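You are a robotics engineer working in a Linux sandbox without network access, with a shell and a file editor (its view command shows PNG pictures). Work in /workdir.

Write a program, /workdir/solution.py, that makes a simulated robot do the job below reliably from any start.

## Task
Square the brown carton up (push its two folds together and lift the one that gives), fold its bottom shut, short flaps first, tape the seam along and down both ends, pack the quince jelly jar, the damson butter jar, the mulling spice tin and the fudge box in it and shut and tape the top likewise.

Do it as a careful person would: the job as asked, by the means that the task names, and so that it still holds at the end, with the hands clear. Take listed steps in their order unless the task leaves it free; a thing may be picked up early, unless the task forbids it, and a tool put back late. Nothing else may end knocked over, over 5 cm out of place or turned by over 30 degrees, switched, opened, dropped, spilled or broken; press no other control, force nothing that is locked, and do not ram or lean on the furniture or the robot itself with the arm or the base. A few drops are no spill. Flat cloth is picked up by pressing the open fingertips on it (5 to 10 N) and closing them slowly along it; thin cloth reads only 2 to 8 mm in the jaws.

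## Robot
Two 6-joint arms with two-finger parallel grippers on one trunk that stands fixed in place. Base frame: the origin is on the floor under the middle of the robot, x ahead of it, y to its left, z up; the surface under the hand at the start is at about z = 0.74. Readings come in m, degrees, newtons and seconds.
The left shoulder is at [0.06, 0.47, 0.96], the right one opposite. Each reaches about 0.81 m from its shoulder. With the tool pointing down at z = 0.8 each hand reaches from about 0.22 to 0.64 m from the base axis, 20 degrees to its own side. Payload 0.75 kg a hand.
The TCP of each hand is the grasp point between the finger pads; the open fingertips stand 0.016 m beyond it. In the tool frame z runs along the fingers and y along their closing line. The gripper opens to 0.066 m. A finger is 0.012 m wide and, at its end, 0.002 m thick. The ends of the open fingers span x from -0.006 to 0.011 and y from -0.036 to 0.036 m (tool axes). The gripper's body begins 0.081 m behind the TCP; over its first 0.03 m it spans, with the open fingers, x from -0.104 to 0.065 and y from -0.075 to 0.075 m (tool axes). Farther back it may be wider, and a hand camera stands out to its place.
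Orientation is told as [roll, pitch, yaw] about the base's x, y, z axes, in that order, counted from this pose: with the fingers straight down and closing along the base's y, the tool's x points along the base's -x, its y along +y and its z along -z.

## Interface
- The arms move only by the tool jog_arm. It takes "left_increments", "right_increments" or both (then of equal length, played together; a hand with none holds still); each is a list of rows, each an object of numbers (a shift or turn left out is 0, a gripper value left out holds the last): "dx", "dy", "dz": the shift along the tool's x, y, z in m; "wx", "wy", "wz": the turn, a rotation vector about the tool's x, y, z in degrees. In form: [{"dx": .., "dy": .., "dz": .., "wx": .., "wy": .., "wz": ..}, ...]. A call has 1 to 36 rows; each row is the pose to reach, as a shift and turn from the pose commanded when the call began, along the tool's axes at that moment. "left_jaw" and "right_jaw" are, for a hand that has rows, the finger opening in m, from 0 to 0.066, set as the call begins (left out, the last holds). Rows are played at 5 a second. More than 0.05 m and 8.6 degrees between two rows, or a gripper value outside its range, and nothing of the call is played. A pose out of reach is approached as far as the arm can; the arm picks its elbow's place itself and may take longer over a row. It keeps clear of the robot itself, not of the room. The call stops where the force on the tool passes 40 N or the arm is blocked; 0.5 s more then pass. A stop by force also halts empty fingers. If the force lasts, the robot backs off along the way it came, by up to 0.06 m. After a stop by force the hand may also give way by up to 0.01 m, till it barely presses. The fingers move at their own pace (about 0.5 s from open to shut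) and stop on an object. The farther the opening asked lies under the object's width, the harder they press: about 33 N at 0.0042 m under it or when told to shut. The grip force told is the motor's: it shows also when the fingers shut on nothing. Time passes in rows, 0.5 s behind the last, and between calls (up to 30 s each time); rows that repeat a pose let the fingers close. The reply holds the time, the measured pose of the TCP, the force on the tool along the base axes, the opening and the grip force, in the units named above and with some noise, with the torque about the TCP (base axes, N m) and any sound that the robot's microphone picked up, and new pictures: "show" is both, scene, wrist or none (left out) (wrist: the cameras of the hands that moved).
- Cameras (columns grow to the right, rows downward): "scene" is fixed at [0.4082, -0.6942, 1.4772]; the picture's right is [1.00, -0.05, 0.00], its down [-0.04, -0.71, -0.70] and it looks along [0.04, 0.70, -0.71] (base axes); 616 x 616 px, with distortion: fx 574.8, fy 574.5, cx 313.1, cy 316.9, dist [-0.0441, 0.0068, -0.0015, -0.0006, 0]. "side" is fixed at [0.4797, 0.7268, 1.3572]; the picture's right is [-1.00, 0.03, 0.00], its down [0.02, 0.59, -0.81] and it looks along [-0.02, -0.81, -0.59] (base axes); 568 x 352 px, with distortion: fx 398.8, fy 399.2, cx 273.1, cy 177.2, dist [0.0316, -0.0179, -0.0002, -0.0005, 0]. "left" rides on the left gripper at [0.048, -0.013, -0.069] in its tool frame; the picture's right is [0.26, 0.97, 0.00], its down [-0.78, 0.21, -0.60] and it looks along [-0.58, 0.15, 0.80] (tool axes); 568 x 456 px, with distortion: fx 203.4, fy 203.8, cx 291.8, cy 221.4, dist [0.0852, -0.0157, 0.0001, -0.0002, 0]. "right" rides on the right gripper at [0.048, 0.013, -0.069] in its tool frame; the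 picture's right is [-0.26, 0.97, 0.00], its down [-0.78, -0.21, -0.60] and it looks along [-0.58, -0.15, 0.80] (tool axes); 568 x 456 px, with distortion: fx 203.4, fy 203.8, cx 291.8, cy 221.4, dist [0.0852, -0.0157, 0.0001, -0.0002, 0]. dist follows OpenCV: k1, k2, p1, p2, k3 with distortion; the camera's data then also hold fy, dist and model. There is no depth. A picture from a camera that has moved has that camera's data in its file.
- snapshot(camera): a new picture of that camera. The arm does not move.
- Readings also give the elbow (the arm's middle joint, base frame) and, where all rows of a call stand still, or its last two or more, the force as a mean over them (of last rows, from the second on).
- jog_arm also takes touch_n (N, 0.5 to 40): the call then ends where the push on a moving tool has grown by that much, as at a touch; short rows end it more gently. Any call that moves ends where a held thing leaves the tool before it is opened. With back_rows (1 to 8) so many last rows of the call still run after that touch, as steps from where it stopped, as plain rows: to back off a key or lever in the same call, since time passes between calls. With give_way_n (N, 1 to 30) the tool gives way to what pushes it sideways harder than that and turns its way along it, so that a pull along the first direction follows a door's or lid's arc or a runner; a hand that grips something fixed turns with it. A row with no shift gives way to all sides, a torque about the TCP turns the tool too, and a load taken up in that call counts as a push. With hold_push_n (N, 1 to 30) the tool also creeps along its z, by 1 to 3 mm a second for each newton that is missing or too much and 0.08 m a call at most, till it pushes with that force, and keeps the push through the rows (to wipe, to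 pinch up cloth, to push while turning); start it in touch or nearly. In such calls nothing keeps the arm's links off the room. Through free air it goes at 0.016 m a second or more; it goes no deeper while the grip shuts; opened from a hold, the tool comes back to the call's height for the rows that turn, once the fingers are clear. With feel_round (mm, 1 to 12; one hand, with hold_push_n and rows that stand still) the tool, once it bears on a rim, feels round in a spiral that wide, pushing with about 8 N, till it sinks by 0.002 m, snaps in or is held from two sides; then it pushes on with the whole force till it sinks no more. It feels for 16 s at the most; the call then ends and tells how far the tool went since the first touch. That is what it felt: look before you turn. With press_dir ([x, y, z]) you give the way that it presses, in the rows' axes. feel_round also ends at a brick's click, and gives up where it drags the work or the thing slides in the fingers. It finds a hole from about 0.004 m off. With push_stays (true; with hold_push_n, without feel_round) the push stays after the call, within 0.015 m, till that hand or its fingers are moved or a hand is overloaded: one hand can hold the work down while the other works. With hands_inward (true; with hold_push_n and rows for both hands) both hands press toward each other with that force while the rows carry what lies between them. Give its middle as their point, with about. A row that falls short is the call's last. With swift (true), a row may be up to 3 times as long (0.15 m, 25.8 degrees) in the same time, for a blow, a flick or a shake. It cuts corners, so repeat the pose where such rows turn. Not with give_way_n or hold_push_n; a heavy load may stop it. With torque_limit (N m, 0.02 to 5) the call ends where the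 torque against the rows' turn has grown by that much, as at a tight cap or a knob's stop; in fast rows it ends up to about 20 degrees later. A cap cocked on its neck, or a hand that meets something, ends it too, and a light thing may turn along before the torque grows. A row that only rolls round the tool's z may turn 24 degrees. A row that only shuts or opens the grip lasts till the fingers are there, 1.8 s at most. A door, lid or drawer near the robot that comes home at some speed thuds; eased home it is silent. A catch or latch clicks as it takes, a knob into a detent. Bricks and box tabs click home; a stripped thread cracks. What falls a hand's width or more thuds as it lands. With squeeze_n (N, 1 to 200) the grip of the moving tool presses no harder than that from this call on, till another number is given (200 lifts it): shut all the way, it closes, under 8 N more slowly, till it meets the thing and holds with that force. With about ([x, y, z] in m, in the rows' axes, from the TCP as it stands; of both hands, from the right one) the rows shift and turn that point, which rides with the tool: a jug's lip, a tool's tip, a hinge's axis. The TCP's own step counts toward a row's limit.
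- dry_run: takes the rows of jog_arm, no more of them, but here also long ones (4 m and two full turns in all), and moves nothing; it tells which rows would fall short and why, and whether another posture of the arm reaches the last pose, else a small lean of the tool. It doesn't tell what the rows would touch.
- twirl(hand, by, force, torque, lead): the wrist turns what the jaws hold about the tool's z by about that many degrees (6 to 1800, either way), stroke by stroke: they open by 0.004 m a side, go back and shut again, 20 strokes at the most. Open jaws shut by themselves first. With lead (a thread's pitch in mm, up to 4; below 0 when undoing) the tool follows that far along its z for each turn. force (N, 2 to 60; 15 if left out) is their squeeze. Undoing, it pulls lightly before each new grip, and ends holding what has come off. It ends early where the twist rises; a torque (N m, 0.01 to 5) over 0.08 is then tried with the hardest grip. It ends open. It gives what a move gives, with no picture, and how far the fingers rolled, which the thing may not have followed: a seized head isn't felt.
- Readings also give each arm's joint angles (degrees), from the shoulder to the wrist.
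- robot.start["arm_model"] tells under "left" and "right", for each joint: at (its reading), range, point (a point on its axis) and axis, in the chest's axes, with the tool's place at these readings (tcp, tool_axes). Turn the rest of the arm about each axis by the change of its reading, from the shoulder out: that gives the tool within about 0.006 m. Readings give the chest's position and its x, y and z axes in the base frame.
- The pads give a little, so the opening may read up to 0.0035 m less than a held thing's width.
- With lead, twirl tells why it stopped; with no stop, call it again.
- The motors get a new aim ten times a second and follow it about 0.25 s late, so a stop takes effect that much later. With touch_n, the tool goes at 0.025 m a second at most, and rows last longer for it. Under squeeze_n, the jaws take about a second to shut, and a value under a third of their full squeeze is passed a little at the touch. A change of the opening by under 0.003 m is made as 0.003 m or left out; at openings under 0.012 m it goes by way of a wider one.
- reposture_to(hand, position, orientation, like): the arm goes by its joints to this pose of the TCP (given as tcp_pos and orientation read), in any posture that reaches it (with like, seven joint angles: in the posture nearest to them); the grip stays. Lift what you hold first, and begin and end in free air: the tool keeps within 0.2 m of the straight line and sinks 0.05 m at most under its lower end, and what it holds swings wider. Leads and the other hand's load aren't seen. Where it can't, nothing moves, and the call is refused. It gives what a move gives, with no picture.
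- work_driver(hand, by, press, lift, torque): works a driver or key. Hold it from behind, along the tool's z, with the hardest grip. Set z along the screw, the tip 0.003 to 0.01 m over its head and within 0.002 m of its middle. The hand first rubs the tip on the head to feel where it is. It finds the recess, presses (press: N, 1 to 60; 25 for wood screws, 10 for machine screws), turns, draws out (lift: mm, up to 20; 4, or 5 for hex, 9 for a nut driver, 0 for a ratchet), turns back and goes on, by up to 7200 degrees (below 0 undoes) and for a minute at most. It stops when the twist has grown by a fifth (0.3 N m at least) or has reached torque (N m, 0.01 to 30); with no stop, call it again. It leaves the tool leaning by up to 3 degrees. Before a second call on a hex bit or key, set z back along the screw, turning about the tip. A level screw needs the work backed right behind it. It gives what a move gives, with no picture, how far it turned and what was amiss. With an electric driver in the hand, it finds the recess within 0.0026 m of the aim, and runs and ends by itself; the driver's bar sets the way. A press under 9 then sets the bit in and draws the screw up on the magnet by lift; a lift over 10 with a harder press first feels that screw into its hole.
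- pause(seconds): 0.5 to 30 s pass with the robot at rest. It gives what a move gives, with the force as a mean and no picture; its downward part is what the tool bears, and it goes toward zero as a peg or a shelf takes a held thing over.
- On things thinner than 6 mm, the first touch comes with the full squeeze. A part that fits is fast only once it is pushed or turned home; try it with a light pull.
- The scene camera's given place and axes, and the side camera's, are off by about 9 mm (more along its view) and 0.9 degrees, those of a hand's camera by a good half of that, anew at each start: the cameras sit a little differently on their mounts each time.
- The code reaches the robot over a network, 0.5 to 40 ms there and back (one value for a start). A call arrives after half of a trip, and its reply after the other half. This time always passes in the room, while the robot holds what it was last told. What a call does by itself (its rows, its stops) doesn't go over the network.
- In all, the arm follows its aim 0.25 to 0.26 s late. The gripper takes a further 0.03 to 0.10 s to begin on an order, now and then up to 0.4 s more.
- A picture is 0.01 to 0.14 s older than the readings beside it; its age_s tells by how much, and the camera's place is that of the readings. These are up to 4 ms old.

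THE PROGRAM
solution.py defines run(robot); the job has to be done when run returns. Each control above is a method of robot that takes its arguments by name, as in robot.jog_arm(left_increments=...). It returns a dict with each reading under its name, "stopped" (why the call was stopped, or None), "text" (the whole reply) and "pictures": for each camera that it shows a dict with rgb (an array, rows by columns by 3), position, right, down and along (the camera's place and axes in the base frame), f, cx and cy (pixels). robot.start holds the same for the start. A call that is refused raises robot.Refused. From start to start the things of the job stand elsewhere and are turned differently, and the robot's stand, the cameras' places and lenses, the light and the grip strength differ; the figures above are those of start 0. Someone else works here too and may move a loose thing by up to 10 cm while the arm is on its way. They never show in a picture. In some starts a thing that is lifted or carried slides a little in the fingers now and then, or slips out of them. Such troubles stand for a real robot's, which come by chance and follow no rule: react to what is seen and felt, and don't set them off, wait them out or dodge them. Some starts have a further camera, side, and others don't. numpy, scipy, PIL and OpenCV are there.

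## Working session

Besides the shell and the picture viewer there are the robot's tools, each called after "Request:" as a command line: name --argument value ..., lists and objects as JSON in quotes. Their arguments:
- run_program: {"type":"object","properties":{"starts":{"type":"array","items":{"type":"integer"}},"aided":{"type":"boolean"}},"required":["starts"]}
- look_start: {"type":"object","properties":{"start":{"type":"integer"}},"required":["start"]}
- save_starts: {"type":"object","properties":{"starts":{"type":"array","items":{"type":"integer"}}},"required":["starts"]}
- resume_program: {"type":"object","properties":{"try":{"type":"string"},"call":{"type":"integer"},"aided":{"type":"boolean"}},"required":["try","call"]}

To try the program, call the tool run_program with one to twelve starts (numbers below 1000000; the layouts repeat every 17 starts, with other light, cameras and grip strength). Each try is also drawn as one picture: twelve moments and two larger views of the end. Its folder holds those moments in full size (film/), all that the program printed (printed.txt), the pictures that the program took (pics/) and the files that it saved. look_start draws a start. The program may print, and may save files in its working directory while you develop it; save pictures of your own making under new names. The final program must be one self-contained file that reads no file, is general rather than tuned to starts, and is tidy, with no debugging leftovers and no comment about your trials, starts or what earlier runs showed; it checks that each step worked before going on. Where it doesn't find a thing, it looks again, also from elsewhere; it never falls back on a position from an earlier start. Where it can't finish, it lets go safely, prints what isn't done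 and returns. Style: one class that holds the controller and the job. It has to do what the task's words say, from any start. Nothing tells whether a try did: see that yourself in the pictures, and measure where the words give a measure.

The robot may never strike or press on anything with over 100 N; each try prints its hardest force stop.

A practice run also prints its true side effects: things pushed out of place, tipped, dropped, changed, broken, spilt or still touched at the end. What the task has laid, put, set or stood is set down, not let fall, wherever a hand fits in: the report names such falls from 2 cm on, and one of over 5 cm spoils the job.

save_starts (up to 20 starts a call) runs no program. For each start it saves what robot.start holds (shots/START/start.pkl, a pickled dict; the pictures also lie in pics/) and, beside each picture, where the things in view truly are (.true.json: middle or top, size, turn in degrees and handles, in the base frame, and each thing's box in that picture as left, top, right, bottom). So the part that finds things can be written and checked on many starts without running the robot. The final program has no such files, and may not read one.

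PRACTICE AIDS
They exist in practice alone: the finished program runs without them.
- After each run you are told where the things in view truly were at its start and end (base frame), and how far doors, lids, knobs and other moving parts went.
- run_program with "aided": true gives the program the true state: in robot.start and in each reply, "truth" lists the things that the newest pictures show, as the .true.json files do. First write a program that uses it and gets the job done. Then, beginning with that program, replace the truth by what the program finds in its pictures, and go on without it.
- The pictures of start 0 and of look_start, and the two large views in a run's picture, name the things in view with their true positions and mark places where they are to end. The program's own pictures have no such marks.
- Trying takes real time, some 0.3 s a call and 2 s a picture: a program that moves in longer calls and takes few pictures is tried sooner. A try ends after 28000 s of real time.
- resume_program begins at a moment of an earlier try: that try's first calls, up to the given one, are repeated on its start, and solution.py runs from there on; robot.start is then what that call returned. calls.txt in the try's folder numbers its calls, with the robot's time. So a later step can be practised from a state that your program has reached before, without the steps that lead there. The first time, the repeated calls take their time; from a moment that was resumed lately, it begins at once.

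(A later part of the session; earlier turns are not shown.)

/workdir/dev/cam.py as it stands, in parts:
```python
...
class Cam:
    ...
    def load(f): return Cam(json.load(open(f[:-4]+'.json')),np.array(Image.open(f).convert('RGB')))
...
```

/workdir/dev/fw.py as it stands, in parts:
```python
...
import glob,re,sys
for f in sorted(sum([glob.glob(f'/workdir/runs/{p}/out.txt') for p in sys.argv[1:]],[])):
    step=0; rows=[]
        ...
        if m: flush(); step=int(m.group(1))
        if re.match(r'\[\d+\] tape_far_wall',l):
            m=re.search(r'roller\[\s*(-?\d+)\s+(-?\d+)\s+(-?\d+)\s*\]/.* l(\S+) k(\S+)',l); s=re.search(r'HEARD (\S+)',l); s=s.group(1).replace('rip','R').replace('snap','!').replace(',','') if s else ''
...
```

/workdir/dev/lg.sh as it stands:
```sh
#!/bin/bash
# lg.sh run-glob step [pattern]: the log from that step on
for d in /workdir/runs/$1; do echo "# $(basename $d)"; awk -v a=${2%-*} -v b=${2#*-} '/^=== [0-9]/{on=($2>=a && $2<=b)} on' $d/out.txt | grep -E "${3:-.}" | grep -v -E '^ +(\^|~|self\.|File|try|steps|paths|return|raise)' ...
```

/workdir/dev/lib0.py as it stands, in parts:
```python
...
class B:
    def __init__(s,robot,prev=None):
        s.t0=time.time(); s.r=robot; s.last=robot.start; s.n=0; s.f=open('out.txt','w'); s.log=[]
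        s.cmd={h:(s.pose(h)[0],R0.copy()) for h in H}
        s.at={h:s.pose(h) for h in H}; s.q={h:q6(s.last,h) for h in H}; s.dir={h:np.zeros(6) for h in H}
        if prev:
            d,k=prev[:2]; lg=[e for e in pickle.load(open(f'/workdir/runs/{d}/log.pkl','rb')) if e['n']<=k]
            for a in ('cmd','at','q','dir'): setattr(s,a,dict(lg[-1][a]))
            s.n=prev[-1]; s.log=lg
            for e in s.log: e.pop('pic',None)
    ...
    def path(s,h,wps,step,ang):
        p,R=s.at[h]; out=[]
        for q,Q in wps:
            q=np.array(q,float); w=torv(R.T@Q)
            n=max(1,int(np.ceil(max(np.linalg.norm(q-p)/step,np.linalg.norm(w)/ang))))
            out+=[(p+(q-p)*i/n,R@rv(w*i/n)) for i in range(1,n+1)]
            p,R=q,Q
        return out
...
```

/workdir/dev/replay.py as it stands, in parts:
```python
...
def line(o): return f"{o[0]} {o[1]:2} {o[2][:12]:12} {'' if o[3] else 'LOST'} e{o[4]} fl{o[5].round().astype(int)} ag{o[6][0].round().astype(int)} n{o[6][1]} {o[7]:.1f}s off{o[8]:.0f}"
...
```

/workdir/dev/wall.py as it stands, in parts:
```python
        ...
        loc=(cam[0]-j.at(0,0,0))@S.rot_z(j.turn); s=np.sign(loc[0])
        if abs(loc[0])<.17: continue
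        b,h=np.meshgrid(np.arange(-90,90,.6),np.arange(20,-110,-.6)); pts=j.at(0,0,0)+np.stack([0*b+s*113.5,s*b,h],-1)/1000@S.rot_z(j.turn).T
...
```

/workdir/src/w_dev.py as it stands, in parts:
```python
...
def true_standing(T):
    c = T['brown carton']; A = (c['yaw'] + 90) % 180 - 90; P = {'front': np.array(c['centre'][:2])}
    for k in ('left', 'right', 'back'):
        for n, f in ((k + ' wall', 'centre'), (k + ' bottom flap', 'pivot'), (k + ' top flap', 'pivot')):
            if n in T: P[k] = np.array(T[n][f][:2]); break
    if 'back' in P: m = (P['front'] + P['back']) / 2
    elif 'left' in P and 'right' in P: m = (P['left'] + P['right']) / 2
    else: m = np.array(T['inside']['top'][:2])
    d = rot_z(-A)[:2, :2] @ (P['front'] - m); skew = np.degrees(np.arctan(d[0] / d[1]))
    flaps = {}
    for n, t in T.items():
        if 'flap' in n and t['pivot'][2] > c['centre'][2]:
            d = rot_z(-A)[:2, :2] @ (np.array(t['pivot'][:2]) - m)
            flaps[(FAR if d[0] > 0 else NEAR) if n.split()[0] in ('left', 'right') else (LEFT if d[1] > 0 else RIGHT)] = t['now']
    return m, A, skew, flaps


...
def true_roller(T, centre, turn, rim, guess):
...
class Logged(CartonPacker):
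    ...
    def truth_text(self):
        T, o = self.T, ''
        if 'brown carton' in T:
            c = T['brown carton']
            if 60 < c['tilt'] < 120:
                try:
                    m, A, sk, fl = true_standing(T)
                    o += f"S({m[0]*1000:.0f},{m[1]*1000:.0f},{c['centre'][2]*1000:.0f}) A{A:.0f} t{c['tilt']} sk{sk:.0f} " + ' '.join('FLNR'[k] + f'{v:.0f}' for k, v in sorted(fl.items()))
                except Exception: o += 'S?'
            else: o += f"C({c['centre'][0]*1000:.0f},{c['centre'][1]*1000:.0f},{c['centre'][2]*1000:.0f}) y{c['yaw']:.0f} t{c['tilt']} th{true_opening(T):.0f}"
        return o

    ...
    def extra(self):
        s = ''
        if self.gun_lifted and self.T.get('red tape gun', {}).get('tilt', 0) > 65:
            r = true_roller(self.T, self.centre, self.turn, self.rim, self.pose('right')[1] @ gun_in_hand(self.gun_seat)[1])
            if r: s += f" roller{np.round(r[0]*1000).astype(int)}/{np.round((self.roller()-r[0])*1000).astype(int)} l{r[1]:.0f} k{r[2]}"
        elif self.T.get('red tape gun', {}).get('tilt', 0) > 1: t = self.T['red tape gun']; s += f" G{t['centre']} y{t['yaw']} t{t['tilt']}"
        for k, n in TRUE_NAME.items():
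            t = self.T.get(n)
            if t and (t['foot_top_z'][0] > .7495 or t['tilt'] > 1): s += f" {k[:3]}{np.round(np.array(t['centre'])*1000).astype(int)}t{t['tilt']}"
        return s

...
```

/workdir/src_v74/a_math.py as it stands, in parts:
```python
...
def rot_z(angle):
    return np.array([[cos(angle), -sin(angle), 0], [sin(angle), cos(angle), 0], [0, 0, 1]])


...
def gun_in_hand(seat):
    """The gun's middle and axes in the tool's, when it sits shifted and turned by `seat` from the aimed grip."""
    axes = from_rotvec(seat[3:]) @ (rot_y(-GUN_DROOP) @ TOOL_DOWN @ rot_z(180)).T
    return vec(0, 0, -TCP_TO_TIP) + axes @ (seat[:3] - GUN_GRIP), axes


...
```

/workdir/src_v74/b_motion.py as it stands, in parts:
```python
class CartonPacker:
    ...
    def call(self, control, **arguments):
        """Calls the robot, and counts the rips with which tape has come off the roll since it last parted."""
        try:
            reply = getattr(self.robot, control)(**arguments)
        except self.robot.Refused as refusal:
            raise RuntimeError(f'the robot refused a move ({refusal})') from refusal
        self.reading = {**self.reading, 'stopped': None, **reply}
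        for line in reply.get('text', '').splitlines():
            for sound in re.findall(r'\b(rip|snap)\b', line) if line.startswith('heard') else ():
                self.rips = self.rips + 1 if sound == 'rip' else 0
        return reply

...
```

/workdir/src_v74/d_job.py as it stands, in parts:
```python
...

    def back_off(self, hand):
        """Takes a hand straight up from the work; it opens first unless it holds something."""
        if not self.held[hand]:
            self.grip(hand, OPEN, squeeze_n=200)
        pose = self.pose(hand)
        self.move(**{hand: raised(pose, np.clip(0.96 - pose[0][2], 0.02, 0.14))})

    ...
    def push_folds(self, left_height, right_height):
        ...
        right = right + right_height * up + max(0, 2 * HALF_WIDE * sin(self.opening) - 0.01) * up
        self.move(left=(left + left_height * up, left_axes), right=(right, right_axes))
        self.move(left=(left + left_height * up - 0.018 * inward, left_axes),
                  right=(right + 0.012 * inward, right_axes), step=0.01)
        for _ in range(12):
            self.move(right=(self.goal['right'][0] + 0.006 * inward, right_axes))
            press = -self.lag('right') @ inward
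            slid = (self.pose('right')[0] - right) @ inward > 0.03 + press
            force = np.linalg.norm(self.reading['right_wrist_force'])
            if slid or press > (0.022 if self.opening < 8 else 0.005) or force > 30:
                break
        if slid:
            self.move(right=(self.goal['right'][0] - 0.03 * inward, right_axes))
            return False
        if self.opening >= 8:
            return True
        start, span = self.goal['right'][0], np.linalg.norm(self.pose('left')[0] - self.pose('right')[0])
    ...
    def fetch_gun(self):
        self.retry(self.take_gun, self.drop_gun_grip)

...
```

View /tmp/m.png

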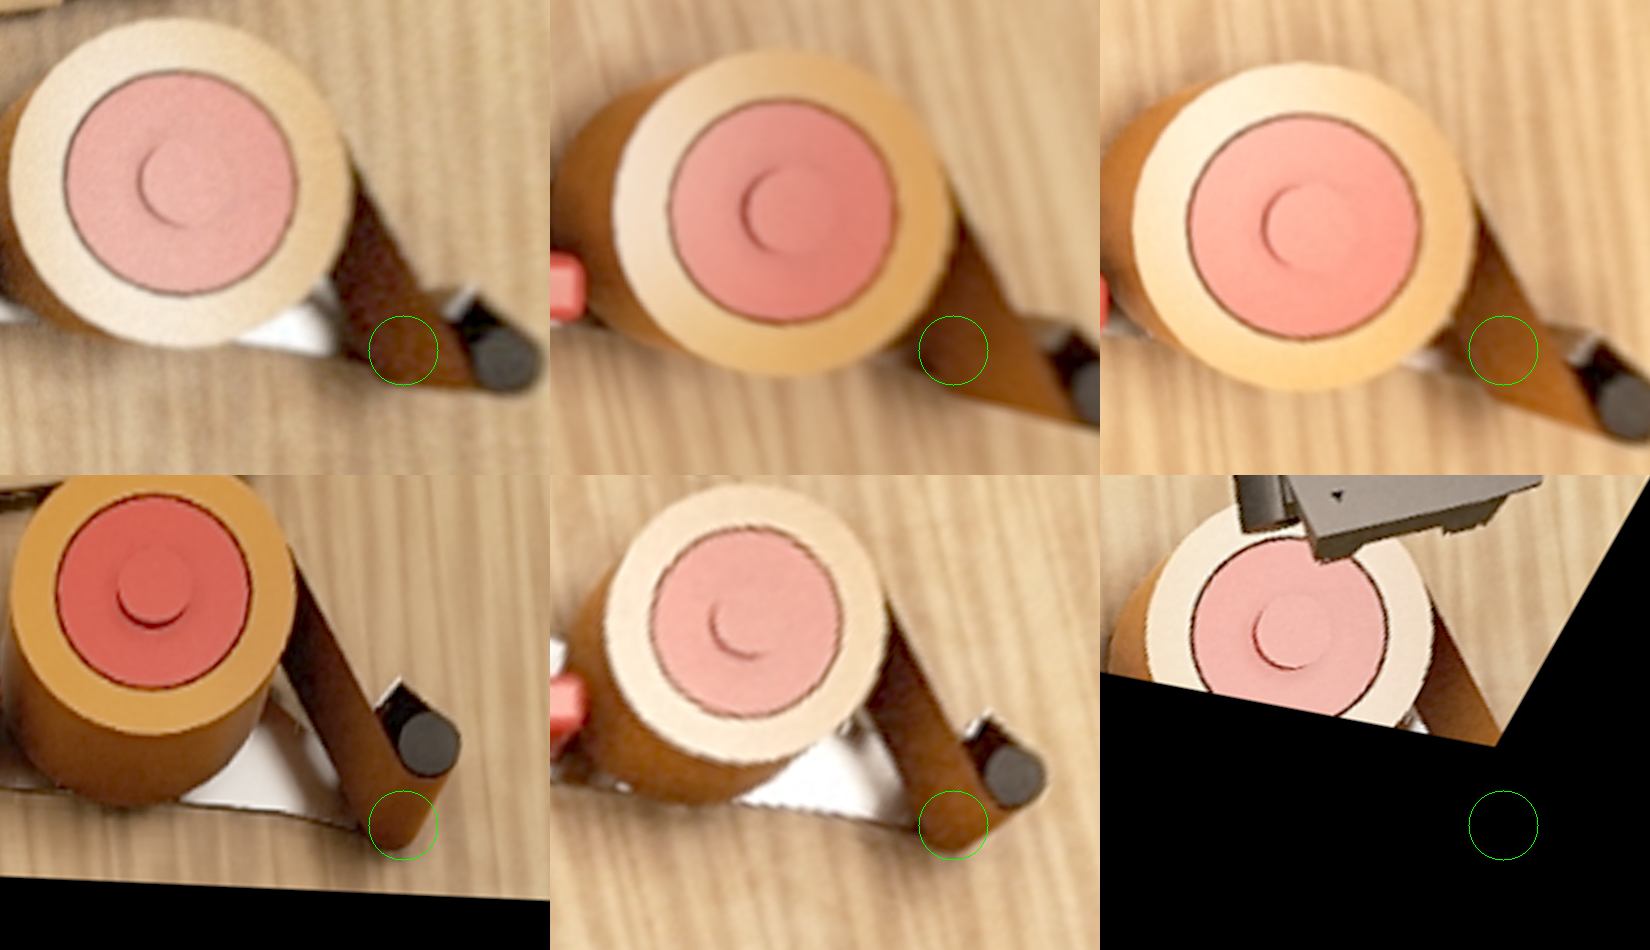

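```bash
cd /workdir/dev; cat > fw2.py <<'E'
"fw2.py runs: far wall strokes in the TRUE carton's frame"
import glob,re,sys,pickle,numpy as np
sys.path.insert(0,'/workdir'); import solution as S
from scipy.spatial.transform import Rotation
for d in sorted(sum([glob.glob(f'/workdir/runs/{p}') for p in sys.argv[1:]],[])):
    try: L=pickle.load(open(d+'/log.pkl','rb'))
    except Exception: continue
    rows=[]
    for l in L+[{}]:
        if l.get('at',[''])[0]=='tape_far_wall' and 'truth' in l['L']:
            T={t['name'].replace('brown carton ',''):t for t in l['L']['truth']}
            try: m,A,sk,fl=S.true_standing(T)
            except Exception: rows.append('?'); continue
            rim=T['brown carton']['foot_top_z'][1]-.001
            guess=l['goal']['right'][1]@S.gun_in_hand(S.GUN_SEAT)[1]
            r=S.true_roller(T,m,A,rim,guess)
            if r is None: rows.append('?'); continue
            s=''.join('R' if x=='rip' else '!' for line in l['L']['text'].splitlines() if line.startswith('heard') for x in re.findall(r'\b(rip|snap)\b',line))
            F=np.array(l['L']['right_wrist_force'])@S.rot_z(A)
            rows.append(f"{r[0][0]*1000:.0f},{r[0][1]*1000:.0f},{r[0][2]*1000:.0f} l{r[1]:.0f}k{r[2]}F{F[0]:.0f}{s}"); info=f'sk{sk:.0f}'
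        elif rows:
            print(d[-3:],info,' | '.join(rows[2:8])); rows=[]
E
python3 fw2.py '074*'
```

```text
400 sk2 128,-4,-56 l9k0F-9 | 128,-1,-55 l10k-2F20 | 127,-3,-55 l11k0F21 | 126,-2,-47 l12k-1F7R | 127,-3,-34 l14k-1F19R | 126,-6,-25 l16k1F20
400 sk-2 128,-2,-56 l9k1F-5R | 127,-3,-41 l11k2F15!R | 127,-3,-31 l12k2F15R | 127,-3,-22 l15k2F15 | 127,-3,-10 l17k3F16R | 125,-2,5 l19k2F11R
401 sk0 126,1,-58 l8k0F-7 | 127,-2,-55 l10k-1F19 | 126,-2,-54 l12k1F20 | 127,-2,-46 l12k0F6R | 126,-1,-34 l14k-2F14R | 128,-4,-24 l17k1F18
401 sk-1 127,-8,-47 l7k4F-2 | 128,-9,-34 l9k6F19R | 129,-8,-25 l12k3F18 | 126,-7,-15 l13k3F18R | 127,-7,-5 l15k4F16 | 118,-6,10 l16k4F11R
401 sk-1 127,7,-54 l8k-1F-7 | 126,11,-49 l9k-2F14 | 128,10,-48 l11k-1F16R | 127,7,-41 l12k1F10 | 127,7,-29 l13k0F16R | 127,7,-19 l15k2F13
402 sk1 127,-12,-54 l9k1F-6 | 128,-13,-51 l10k2F19 | 128,-14,-50 l11k1F20 | 127,-15,-43 l12k0F7 | 129,-18,-30 l14k3F11 | 127,-13,-18 l16k2F15
402 sk1 128,-16,-55 l9k3F-7 | 128,-13,-52 l9k-1F20 | 128,-14,-50 l11k1F21 | 129,-17,-42 l12k3F7 | 127,-17,-33 l13k2F9 | 129,-16,-19 l16k3F13
402 sk1 126,-12,-56 l9k0F-7 | 126,-14,-52 l9k3F20 | 128,-14,-50 l11k3F20 | 128,-14,-43 l12k2F7 | 129,-13,-29 l14k1F15 | 127,-14,-18 l16k2F14
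402 sk-2 127,-15,-48 l9k3F-3 | 128,-14,-34 l11k4F16R | 129,-15,-24 l13k4F17 | 129,-14,-14 l15k3F17 | 127,-14,-4 l16k3F15 | 120,-9,12 l18k3F9R
402 sk-2 129,-10,-52 l10k4F-7 | 127,-7,-47 l10k3F15 | 127,-6,-47 l12k3F14 | 129,-9,-39 l13k6F5R | 128,-4,-26 l15k2F13R | 128,-6,-15 l17k7F13R
403 sk2 129,-3,-56 l9k4F-7 | 129,-5,-53 l10k3F19 | 127,-6,-52 l10k3F20 | 129,-6,-45 l12k3F9R | 127,-6,-31 l14k2F18R | 128,-7,-23 l16k2F18
403 sk-2 129,1,-55 l9k1F-5R | 127,4,-40 l10k2F14!R | 127,7,-31 l13k0F15R | 128,6,-22 l15k0F12 | 127,6,-11 l16k0F11R | 128,5,-2 l19k0F9
404 sk2 127,-1,-55 l9k-1F-8 | 128,-4,-56 l10k0F19 | 128,-5,-54 l11k1F20 | 126,-4,-46 l12k0F9R | 127,-4,-34 l14k0F19R | 127,-4,-25 l16k-1F14
404 sk-2 128,-3,-52 l8k2F-6R | 127,-4,-40 l10k1F16!R | 127,-4,-30 l12k2F16R | 128,-8,-20 l15k3F15 | 127,-8,-9 l16k3F14R | 124,-6,4 l18k1F9R
405 sk1 127,-6,-54 l9k-1F-8 | 127,-3,-51 l10k-3F20 | 127,-3,-51 l12k-2F20 | 126,-7,-42 l12k-1F7R | 128,-3,-30 l15k-2F20R | 126,-4,-20 l16k-2F19
405 sk-2 127,-6,-51 l9k3F-4R | 127,-3,-34 l11k1F14!R | 127,-4,-26 l13k2F14 | 128,-3,-16 l15k2F12R | 127,-3,-5 l17k1F12 | 123,-3,8 l19k1F8R
406 sk2 127,-3,-57 l9k1F-8 | 127,-5,-55 l11k2F17 | 128,-5,-55 l12k1F20 | 127,-5,-45 l13k0F11R | 127,-3,-33 l15k2F19R | 127,-4,-23 l17k0F19
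406 sk-2 126,-1,-53 l9k3F-6R | 127,-1,-41 l11k4F14!R | 127,-1,-31 l13k2F14R | 126,-0,-20 l15k3F14 | 126,-1,-10 l17k2F13R | 126,-2,1 l19k1F8
407 sk2 129,-3,-57 l9k2F-9 | 128,-3,-54 l10k3F19 | 127,-0,-55 l12k0F20 | 129,-3,-46 l13k2F6R | 128,-2,-34 l15k2F18R | 130,-3,-23 l18k2F19
407 sk-2 127,-2,-55 l9k2F-5 | 127,2,-52 l10k1F13R | 127,1,-44 l11k1F5 | 126,3,-30 l13k3F13 | 126,3,-21 l15k1F13 | 127,2,-11 l17k1F11
407 sk-2 127,3,-55 l9k2F-6 | 125,1,-52 l10k3F14R | 128,2,-44 l12k3F6 | 125,7,-29 l14k2F11 | 127,4,-20 l16k4F13 | 127,3,-10 l18k3F11
407 sk-2 126,1,-55 l9k3F-6 | 128,1,-52 l11k4F14 | 127,1,-52 l12k4F14R | 128,1,-42 l13k2F7!R | 125,6,-27 l15k1F14R | 126,3,-17 l17k3F12R
408 sk2 129,-6,-55 l9k1F-10 | 126,-8,-54 l9k1F22 | 128,-8,-53 l11k3F22 | 127,-8,-45 l12k2F9R | 127,-9,-33 l14k1F22R | 129,-8,-24 l17k2F16
408 sk-2 128,-8,-52 l9k4F-4R | 129,-4,-38 l11k1F10!R | 128,-4,-26 l13k2F13R | 129,-4,-17 l16k2F12R | 127,-7,-7 l17k2F11 | 123,-3,7 l19k2F6
409 sk1 127,-6,-56 l9k1F-8 | 127,-8,-53 l10k2F22 | 128,-8,-52 l11k1F21 | 127,-8,-44 l12k2F7R | 128,-7,-31 l14k1F21R | 128,-8,-22 l16k1F18
409 sk-2 128,-3,-55 l9k2F-5R | 129,0,-40 l11k1F16!R | 129,0,-30 l13k2F16R | 128,-1,-20 l15k1F16 | 128,-3,-9 l17k3F15R | 126,0,3 l19k1F11
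411 sk1 127,-2,-54 l9k-2F-7 | 127,-3,-55 l10k-3F17 | 129,-4,-54 l12k-2F18 | 127,-5,-44 l13k-1F8R | 128,-4,-32 l15k-1F14R | 125,-3,-21 l16k-1F17
411 sk-2 128,2,-55 l9k0F-4R | 126,1,-41 l11k1F14!R | 128,1,-32 l14k2F14R | 126,1,-21 l15k2F11 | 125,-2,-11 l17k3F13R | 125,2,4 l19k2F9
```

```bash
cd /workdir/dev; W=150 ./lg.sh "074_start407" 16 | head -48 | sed -E 's/\([0-9,-]+\) A-?[0-9]+ t90 sk-?[0-9]+( [FLNR][0-9]+)*//' ; W=150 ./lg.sh "074_start407" 5 | tail -22 | sed -E 's/\([0-9,-]+\) A-?[0-9]+ t90 sk-?[0-9]+( [FLNR][0-9]+)*//'
```

```text
# 074_start407
=== 16 tape the seam call=466 W=1078
[468] stroke:1444 |r e=[1 0 -3] F=[-11 -6 -7] w=22 roller[145 8 37]/[-2 -9 6] l14 k1
 seat#66 [2. 0. -4. 0. -3. 0.] roller[146 9 37]/[-2 1 1] l14 k-1
[470] tape_far_wall:1467 |r e=[1 2 -1] F=[1 1 4] w=22 roller[145 3 -57]/[-2 1 1] l14 k1
[471] tape_far_wall:1468 |r e=[3 -2 -2] F=[-12 -6 -6] w=22 roller[128 1 -57]/[-3 2 0] l10 k0
[472] tape_far_wall:1470 |r e=[5 -4 0] F=[-10 -7 -6] w=22 roller[129 -3 -58]/[-16 3 2] l9 k1
[473] tape_far_wall:1470 |r e=[6 -5 3] F=[18 4 -6] w=23 HEARD rip roller[129 1 -55]/[-20 1 3] l10 k0
[474] tape_far_wall:1474 |r e=[5 -6 1] F=[5 -2 -14] w=23 roller[128 0 -47]/[-20 0 2] l11 k0
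[475] tape_far_wall:1474 |r e=[7 -4 4] F=[19 5 -4] w=23 roller[127 2 -33]/[-19 2 2] l13 k2
[476] tape_far_wall:1474 |r e=[6 -4 3] F=[19 5 -4] w=23 roller[127 1 -24]/[-19 1 1] l15 k0
[477] tape_far_wall:1474 |r e=[6 -5 1] F=[15 3 -5] w=23 roller[129 1 -14]/[-21 1 1] l17 k0
[478] tape_far_wall:1474 |r e=[6 -4 2] F=[11 2 -7] w=23 roller[127 1 -2]/[-20 1 0] l19 k2
 RETRY the tape did not take on the far wall
[479] lift_gun:1455 |r e=[1 -2 3] F=[1 0 -12] w=22 roller[118 -3 12]/[-7 3 3] l16 k0
[480] lift_gun:1456 |r e=[3 2 2] F=[7 6 2] w=22 HEARD snap roller[-15 -169 78]/[-4 2 3] l15 k-1
 see#67 ag[34 21 9 -6] 2.8s [385 -146] A-33 sk-1 fl[91 91 91 91] ERR[-2 1 1 1][1 1 1 2]
[485] stroke:1444 |r e=[0 1 -3] F=[-12 -7 -10] w=22 roller[144 -4 40]/[-2 3 3] l14 k1
 seat#68 [4. -0. -4. 0. -2. 0.] roller[147 -4 39]/[-4 1 1] l15 k1
[487] tape_far_wall:1467 |r e=[0 3 0] F=[0 1 2] w=22 roller[143 4 -56]/[-2 1 1] l14 k1
[488] tape_far_wall:1468 |r e=[3 -1 -1] F=[-11 -6 -6] w=22 roller[130 2 -57]/[-4 0 1] l11 k1
[489] tape_far_wall:1470 |r e=[5 -3 0] F=[-11 -6 -6] w=22 roller[130 2 -58]/[-17 0 2] l9 k1
[490] tape_far_wall:1470 |r e=[5 -5 3] F=[19 3 -5] w=23 HEARD rip roller[128 0 -55]/[-19 1 2] l10 k2
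[491] tape_far_wall:1474 |r e=[5 -5 2] F=[6 -2 -14] w=23 roller[131 0 -47]/[-23 0 3] l12 k2
[492] tape_far_wall:1474 |r e=[6 -3 5] F=[16 4 -5] w=23 roller[128 6 -32]/[-20 -1 2] l14 k1
[493] tape_far_wall:1474 |r e=[5 -4 4] F=[18 4 -3] w=23 roller[129 2 -23]/[-22 1 1] l16 k3
[494] tape_far_wall:1474 |r e=[5 -4 2] F=[16 5 -5] w=23 roller[129 2 -13]/[-22 1 1] l18 k2
[495] tape_far_wall:1474 |r e=[5 -4 3] F=[10 2 -6] w=23 roller[128 2 -2]/[-21 1 0] l20 k1
 RETRY the tape did not take on the far wall
[496] lift_gun:1455 |r e=[1 -1 3] F=[2 0 -11] w=22 HEARD snap,rip roller[114 2 13]/[-4 0 3] l15 k-2
[497] lift_gun:1456 |r e=[2 1 1] F=[7 6 2] w=22 HEARD snap roller[-15 -169 77]/[-4 1 3] l15 k-1
 see#69 ag[35 22 6 -4] 2.8s [385 -146] A-33 sk-1 fl[91 91 91 91] ERR[-3 1 1 1][1 1 1 2]
[502] stroke:1444 |r e=[-1 -1 -3] F=[-12 -7 -9] w=22 roller[146 -3 40]/[-4 0 3] l14 k-1
 seat#70 [6. 0. -4. 1. -2. 0.] roller[146 -3 40]/[-2 -1 1] l14 k-1
[504] tape_far_wall:1467 |r e=[0 1 -1] F=[2 0 3] w=22 roller[143 1 -56]/[0 1 1] l14 k0
[505] tape_far_wall:1468 |r e=[3 -3 -1] F=[-11 -6 -7] w=22 roller[131 1 -56]/[-4 1 0] l11 k1
[506] tape_far_wall:1470 |r e=[5 -5 -1] F=[-12 -6 -7] w=22 roller[129 0 -58]/[-16 1 2] l9 k2
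[507] tape_far_wall:1470 |r e=[5 -5 2] F=[19 4 -5] w=23 roller[131 0 -55]/[-22 2 2] l11 k4
[508] tape_far_wall:1470 |r e=[7 -6 3] F=[20 4 -5] w=23 HEARD rip roller[129 0 -55]/[-24 1 2] l12 k3
[509] tape_far_wall:1474 |r e=[6 -6 2] F=[6 -2 -14] w=23 HEARD snap,rip roller[130 -1 -45]/[-25 1 1] l13 k
[510] tape_far_wall:1474 |r e=[8 -5 5] F=[19 3 -3] w=23 HEARD rip roller[128 5 -30]/[-23 0 0] l15 k0
[511] tape_far_wall:1474 |r e=[7 -5 5] F=[18 5 -4] w=23 HEARD rip roller[129 2 -20]/[-24 1 0] l17 k2
[512] tape_far_wall:1474 |r e=[7 -5 3] F=[12 1 -8] w=23 roller[129 1 -11]/[-24 1 -1] l19 k2
[513] tape_far_wall:1474 |r e=[5 -3 7] F=[8 1 -8] w=23 roller[128 6 4]/[-27 0 -1] l21 k1
[514] tape_seam:1482 |r e=[3 -1 19] F=[11 5 8] w=22 HEARD rip,rip roller[63 1 12]/[-4 10 3] l12 k2
 seat#71 [7. 0. -3. -0. 0. -0.] roller[61 1 12]/[-3 1 2] l12 k1
[516] hold_beside_seam:1501 |l e=[0 1 -4] F=[5 -18 -5] w=66 roller[61 1 12]/[-3 1 2] l12 k1
[517] hold_beside_seam:1502 |l e=[0 1 2] F=[-16 15 2] w=66 roller[61 1 12]/[-4 1 2] l12 k1
[186] tape_near_wall:1519 |r e=[-6 3 1] F=[-5 3 2] w=25 roller[-126 -3 -65]/[20 13 28] l52 k-9
[187] tape_near_wall:1519 |r e=[-5 3 2] F=[-4 3 3] w=25 roller[-126 -3 -73]/[21 13 29] l52 k-9
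[188] tape_near_wall:1519 |r e=[-5 3 2] F=[-4 3 2] w=25 roller[-127 -2 -80]/[21 13 28] l52 k-9
[189] tape_near_wall:1525 |r e=[0 1 1] F=[5 -12 -1] w=25 roller[-155 -7 -78]/[19 14 28] l54 k-10
 seat#21 [-1. 0. 2. -1. 14. 14.] roller[-155 -7 -78]/[-8 -1 -1] l54 k-10
[191] press_near_wall:1533 |r e=[0 1 3] F=[-4 12 -10] w=25 roller[-128 9 -35]/[-8 -3 -2] l65 k0
[192] press_near_wall:1535 |r e=[-8 4 5] F=[-10 14 -8] w=26 roller[-124 8 -42]/[-4 3 2] l61 k-1
[193] press_near_wall:1535 |r e=[-9 4 4] F=[-13 15 -9] w=26 roller[-123 5 -48]/[0 6 7] l60 k-2
[194] press_near_wall:1535 |r e=[-12 5 5] F=[-12 14 -9] w=27 roller[-123 7 -51]/[2 6 10] l58 k-3
[195] tape_near_wall:1519 |r e=[-12 6 5] F=[-12 15 -8] w=27 roller[-124 7 -53]/[3 7 11] l58 k-3
[196] tape_near_wall:1519 |r e=[-12 6 2] F=[-6 0 1] w=27 roller[-124 6 -61]/[4 7 11] l58 k-4
[197] tape_near_wall:1519 |r e=[-12 6 3] F=[-8 4 3] w=27 roller[-124 6 -66]/[4 7 11] l58 k-4
[198] tape_near_wall:1525 |r e=[1 1 1] F=[5 -11 -2] w=26 roller[-133 5 -55]/[-2 1 6] l62 k-2
 seat#22 [-0. 0. -0. -1. 16. 17.] roller[-133 6 -55]/[-5 -2 0] l62 k-2
[200] press_near_wall:1533 |r e=[-1 1 2] F=[-6 13 -10] w=26 roller[-131 7 -35]/[-5 -1 1] l63 k0
[201] press_near_wall:1535 |r e=[-9 4 5] F=[-10 15 -8] w=26 HEARD rip roller[-124 9 -36]/[-4 2 1] l62 k0
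[202] tape_near_wall:1519 |r e=[-10 4 5] F=[-11 15 -8] w=26 roller[-124 9 -37]/[-3 2 2] l62 k0
[203] cut_tape:1544 |r e=[-5 2 2] F=[-6 5 -12] w=26 roller[-124 6 -41]/[-1 3 3] l47 k-1
[204] cut_tape:1544 |r e=[-5 3 3] F=[-4 2 -13] w=27 HEARD snap roller[-125 5 -40]/[0 5 3] l39 k-1
[205] lift_gun:1455 |r e=[0 0 2] F=[1 2 -12] w=24 roller[-140 13 -14]/[-20 -13 -6] l43 k6
[206] lift_gun:1456 |l e=[1 1 -3] F=[2 -3 -4] w=40 |r e=[1 2 -2] F=[-8 0 -13] w=23 roller[2 -156 77]/[-22 -
 see#23 ag[71 55 49 9] 0.4s [390 -126] A-18 sk2 fl[90 87 90 87] ERR[-1 2 1 1][0 -3 0 -3]
```

```bash
cd /workdir/dev; cat > nw3.py <<'E'
"nw3.py runs: seam and near wall in the TRUE carton's frame"
import glob,re,sys,pickle,numpy as np
sys.path.insert(0,'/workdir'); import solution as S
for d in sorted(sum([glob.glob(f'/workdir/runs/{p}') for p in sys.argv[1:]],[])):
    try: L=pickle.load(open(d+'/log.pkl','rb'))
    except Exception: continue
    rows=[]; seam=[]
    for l in L:
        at=l.get('at',[''])[0]
        if at in('tape_seam','tape_near_wall','press_near_wall','cut_tape') and 'truth' in l['L']:
            T={t['name'].replace('brown carton ',''):t for t in l['L']['truth']}
            try: m,A,sk,fl=S.true_standing(T)
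            except Exception: rows.append('?'); continue
            rim=T['brown carton']['foot_top_z'][1]-.001
            r=S.true_roller(T,m,A,rim,l['goal']['right'][1]@S.gun_in_hand(S.GUN_SEAT)[1])
            if r is None: rows.append('?'); continue
            s=''.join('R' if x=='rip' else '!' for line in l['L']['text'].splitlines() if line.startswith('heard') for x in re.findall(r'\b(rip|snap)\b',line))
            a,b,h=r[0]*1000
            if at=='tape_seam': seam.append(f'{b:.0f}{s}')
            elif a<-132: rows.append('|' if not rows or rows[-1]!='|' else '')
            else: rows.append(f"{b:.0f},{h:.0f}{s}"+('c' if at=='cut_tape' else ''))
            rows=[x for x in rows if x]
        elif at in ('lift_gun','drop_gun_grip','back_off') and (rows or seam):
            print(d[-3:],'top' if rim<.88 else 'bot',' '.join(seam[:3]),' '.join(rows)); rows=[]; seam=[]
E
python3 nw3.py '074*'
```

```text
400 bot -4RR 6RRR 9 | 8,-4 7,-10R 5,-10 5,-20R 5,-29 3,-36 6,-44R 3,-45c 1,-44!c
400 top 2RR 3RR 3R | 4,-1 4,-6R 3,-7 3,-18R 4,-25 5,-31 4,-39R 3,-39c 4,-38!c
401 bot 0RR 14RRR 14 | 4,1 7,-7R 7,-8 9,-19R 9,-27 9,-34 7,-42R 5,-42c 5,-40!c
401 top 2R 3RRR -2 | -2,-5 -5,-12 -7,-16 -31,-18 -30,-21 -30,-21 | -32,-2 -31,-2 -29,-5 -29,-6 -28,-4 | -27,1 -26,0 -25,1 -25,-2 -24,-4 |
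401 top 15R -9RRR -6 | -6,2 -7,-5R -8,-6 -7,-16R -8,-26 -9,-32 -8,-41R -11,-37c -11,-36!c
402 bot -5RR -6RRR -7 | -8,-3 -8,-7 -7,-12 -7,-15 -8,-20R -8,-22 -9,-32 -9,-41R -9,-47 -7,-56 -7,-65 -7,-72 | -19,-38 -19,-42 -15,-43 -16,-44 -15,-47 -16,-56 -15,-60 | -20,-37 -19,-39 -18,-40 -17,-41 -16,-41 -16,-51 -16,-59 | -20,-52c -19,-50!c
402 top -6R -14RRR -23 | -10,-2 -10,-3 -10,-8 -12,-13 -13,-16 -15,-18 | -18,1 -17,-0 -18,-0 -18,-6 -17,-6 | -18,6 -19,5 -18,6 -14,10 -16,9 -19,11 |
402 top 1R -12RRR -13 | -5,-2 -4,-7 -4,-12 -4,-16 -4,-20R -3,-20 -5,-31 -5,-38R -5,-48 -3,-54!R -5,-47!c
403 bot -2RR 1RRR -2 | -5,-10 -6,-13 -7,-20 -9,-22R -10,-25 -10,-35 -11,-42R -10,-52 -10,-58 -11,-65 -11,-74 | -9,-42 -6,-42 -6,-44 -7,-46 -8,-57 -7,-60 | -2,-35R -2,-36 -2,-34Rc -3,-35!c
403 top 11R 9RRR 12 | 2,-2 5,-10R 5,-10 7,-21R 8,-30 8,-38R 9,-33c 8,-32c
404 bot -4RR 1RRR 1 | 0,-12 -1,-16 -0,-20 -0,-23R 0,-27 0,-35 -1,-43R -1,-49 -2,-59 -2,-67 -3,-75 | 11,-42 6,-47 8,-48 8,-48 7,-61 4,-66 | 6,-38R 6,-39 -0,-40c 1,-41!c
404 top -3RR 6RRR 6 | 9,-8 9,-14 10,-19 9,-22R 9,-22 9,-32 8,-41R 7,-49!R 1,-44!c
405 bot 4R 1RRR 3R | 1,-1 1,-5R 0,-7 0,-18R -0,-26 0,-34 -0,-42R -0,-38c -1,-38!c
405 top 5RR -9RRR -11 | 4,-1R 4,-2 3,-13 3,-21 3,-30 3,-36 3,-44 3,-54 | 7,-16 5,-20 7,-26 6,-30R 6,-29 2,-44R 0,-34!R!R!c
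406 bot 4R 1RRR -1R | 4,-8 0,-15 -1,-20 -2,-25R -2,-27 -1,-34 0,-42R -1,-50 -1,-57 -1,-66 -2,-74 | 6,-43 4,-45 1,-51 2,-54 2,-57 3,-57 3,-65 2,-70 | 6,-37R 6,-37 4,-39c 4,-37!c
406 top 3RR -2RRR 1 | 3,-5 -1,-12 -5,-17 -6,-23 -8,-25R -8,-27 -9,-36 -11,-44R -11,-52!R -12,-44!c
407 bot -2RR 5RRR 7 | 5,-3 -1,-15 -1,-22 -1,-25 -3,-29R -4,-31 -4,-41R -2,-50 -3,-57 -4,-65 -4,-73 -3,-80 | 8,-35 7,-42 4,-48 6,-51 6,-53 5,-61 5,-66 | 8,-36R 8,-37 4,-41c 4,-40!c
407 top 1RR 3RR 2R | 1,-4 2,-11 3,-13 2,-18R 2,-18 1,-28 0,-37R 1,-45 -0,-55!R -2,-48!c
408 bot -3RR 0RRR 2 | -1,-9 -2,-15R -3,-14 -5,-28R -4,-37 -3,-43 -4,-51 -5,-58 -4,-67 | 7,-36 6,-44R 8,-44 4,-44c 4,-43!c
408 top -0RR 2RRR -4 | 5,-7R 5,-7 5,-19 4,-28 2,-35 2,-43 1,-52 0,-58 | 7,-20 4,-24 6,-27R 5,-28 1,-39R 1,-33!c
409 bot -5R 1RRR 2 | 5,-7 -0,-13 0,-14R 1,-17R 0,-28 -1,-35 0,-44R -2,-38c -3,-37!c
409 top 5RR -1RRR -1 | 5,-5 1,-9 -1,-14R -4,-14 -8,-23R -10,-33 -11,-42R -14,-35!c
411 bot 0R 2RRR -1 | -2,-1 -5,-10 -6,-16 -5,-21 -6,-26R -7,-28 -8,-38R -8,-45 -10,-52 -7,-62 -7,-68 -8,-77 | 4,-43 2,-46 -1,-49 0,-52 -1,-53 -0,-62 -1,-67 | 1,-35R 1,-37 1,-37c -1,-37!c
411 top -1RRR 1RRR 3 | 2,-7 -1,-14 -4,-20 -5,-22 -7,-27R -7,-28 -10,-38R -10,-46 -11,-52!R -13,-46!c
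```

```bash
cd /workdir/dev; sed -i 's/if abs(loc\[0\])<.17: continue/if abs(loc[0])<.14: continue/' wall.py; python3 wall.py '074_start40[0-9],074_start411' 5:check_shut,7:turn_over left; python3 -c "
from PIL import Image; print(Image.open('/tmp/m.png').size)"
```

```text
(1500, 1085)
```

View /tmp/m.png

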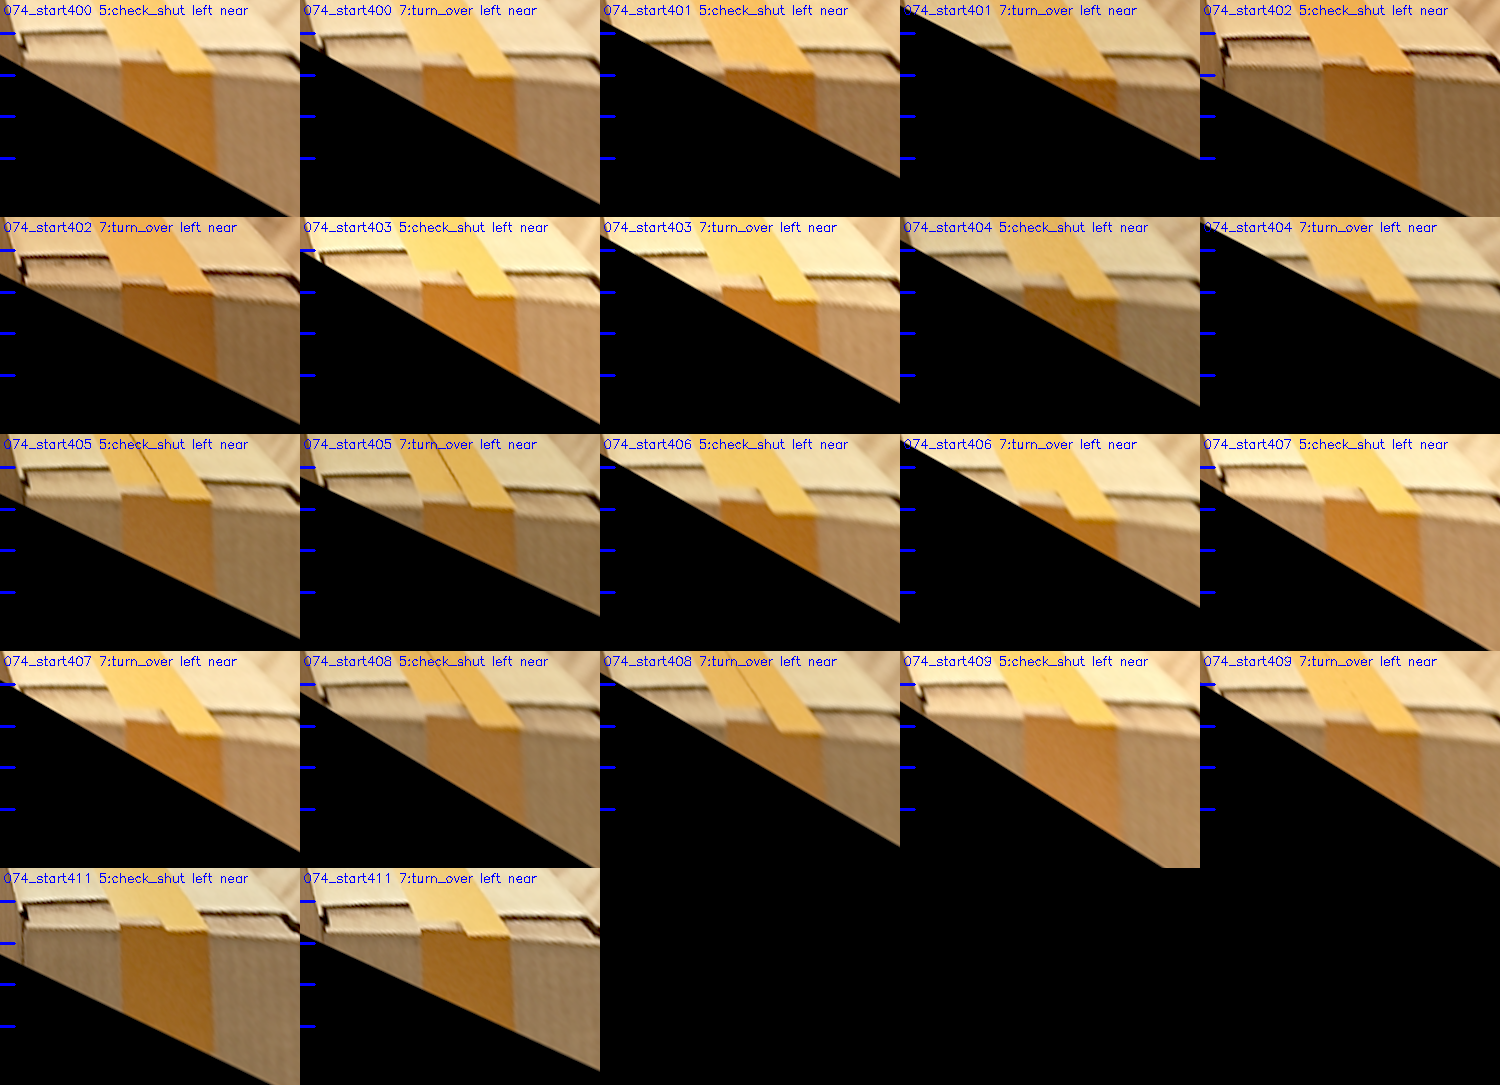

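```bash
cd /workdir/dev; cat > nw4.py <<'E'
"nw4.py runs: the near edge in the TRUE carton's frame"
import glob,re,sys,pickle,numpy as np
sys.path.insert(0,'/workdir'); import solution as S
for d in sorted(sum([glob.glob(f'/workdir/runs/{p}') for p in sys.argv[1:]],[])):
    try: L=pickle.load(open(d+'/log.pkl','rb'))
    except Exception: continue
    rows=[]; n=0
    for l in L:
        at=l.get('at',[''])[0]
        if at in('tape_seam','tape_near_wall','press_near_wall','cut_tape') and 'truth' in l['L']:
            T={t['name'].replace('brown carton ',''):t for t in l['L']['truth']}
            try: m,A,sk,fl=S.true_standing(T)
            except Exception: rows.append('?'); continue
            rim=T['brown carton']['foot_top_z'][1]-.001
            r=S.true_roller(T,m,A,rim,l['goal']['right'][1]@S.gun_in_hand(S.GUN_SEAT)[1])
            if r is None: rows.append('?'); continue
            s=''.join('R' if x=='rip' else '!' for line in l['L']['text'].splitlines() if line.startswith('heard') for x in re.findall(r'\b(rip|snap)\b',line))
            a,b,h=r[0]*1000
            if n<1 and a<0: rows.append(f"{-a:.0f},{h:.0f}{s}")
            if at=='press_near_wall' and s: n+=1
        elif at in ('lift_gun','drop_gun_grip','back_off') and rows:
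            print(d[-3:],'top' if rim<.88 else 'bot',' '.join(rows[:14])); rows=[]; n=0
E
python3 nw4.py '074*'; python3 - <<'E'
import pickle
L=pickle.load(open('/workdir/runs/074_start404/log.pkl','rb'))
for l in L:
    if l.get('at',[''])[0] in('tape_seam',): print(l['n'],l['L']['time'],[x for x in l['L']['text'].splitlines() if x.startswith('heard')])
E
```

```text
400 bot 92,15RRR 102,14 119,8 139,-2 128,-4 126,-10R
400 top 85,15RR 95,14R 101,14 122,3 138,4 131,-1 124,-6R
401 bot 85,15RRR 100,15 106,15 125,0 136,4 130,1 124,-7R
401 top 103,15RRR 126,-2 151,-6 140,-4 125,-5 124,-12 124,-16 127,-18 128,-21 128,-21 158,-20 158,-2 137,-2 130,-2
401 top 95,14RRR 102,14 127,-0 149,-9 136,-2 125,2 126,-5R
402 bot 98,14RRR 101,14 126,0 147,-0 144,-3 127,-3 125,-7 125,-12 125,-15 124,-20R
402 top 119,7RRR 132,-2 161,-6 152,-5 130,-2 124,-3 125,-8 125,-13 125,-16 125,-18 159,-17 153,-4 133,1 128,1
402 top 94,15RRR 122,4 152,-6 141,-2 126,-2 125,-7 124,-12 125,-16 125,-20R
403 bot 100,15RRR 119,10 127,7 145,-4 133,-5 126,-10 125,-13 126,-20 125,-22R
403 top 90,15RRR 100,15 108,14 124,-0 136,5 129,-2 126,-10R
404 bot 95,14RRR 129,7 149,-12 135,-5 125,-12 125,-16 125,-20 124,-23R
404 top 98,15RRR 105,15 125,2 146,-1 134,-3 125,-8 124,-14 125,-19 125,-22R
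405 bot 90,17RRR 103,17R 108,17 127,10 138,3 131,-1 125,-5R
405 top 101,15RRR 123,4 148,-2 139,1 126,-1R
406 bot 89,15RRR 100,14R 106,14 126,7 140,1 135,-3 125,-8 125,-15 125,-20 124,-25R
406 top 94,15RRR 104,14 117,8 141,5 133,1 126,-5 126,-12 125,-17 127,-23 126,-25R
407 bot 87,15RRR 99,14 128,8 139,3 145,-11 129,-3 125,-15 125,-22 124,-25 125,-29R
407 top 85,15RR 93,15R 93,15 96,15 103,15 110,15 144,-2 139,-2 125,-4 125,-11 124,-13 126,-18R
408 bot 91,16RRR 102,15 109,15 127,9 141,-2 132,-2 125,-9 125,-15R
408 top 101,15RRR 123,1 151,-4 140,-4 126,-7R
409 bot 95,15RRR 108,16 129,8 151,-11 137,-3 125,-7 125,-13 124,-14R
409 top 96,14RRR 105,14 125,0 145,0 137,-2 125,-5 125,-9 127,-14R
411 bot 93,16RRR 101,15 109,15 127,-3 139,3 131,-1 124,-10 124,-16 123,-21 124,-26R
411 top 94,14RRR 105,14 123,3 142,4 133,1 126,-7 124,-14 125,-20 125,-22 125,-27R
164 213.5 ['heard: rip, rip']
169 223.5 ['heard: rip, rip, rip']
170 224.4 []
478 592.3 ['heard: rip, rip']
483 602.4 ['heard: rip, rip, rip']
484 603.2 []
485 604.0 []
```

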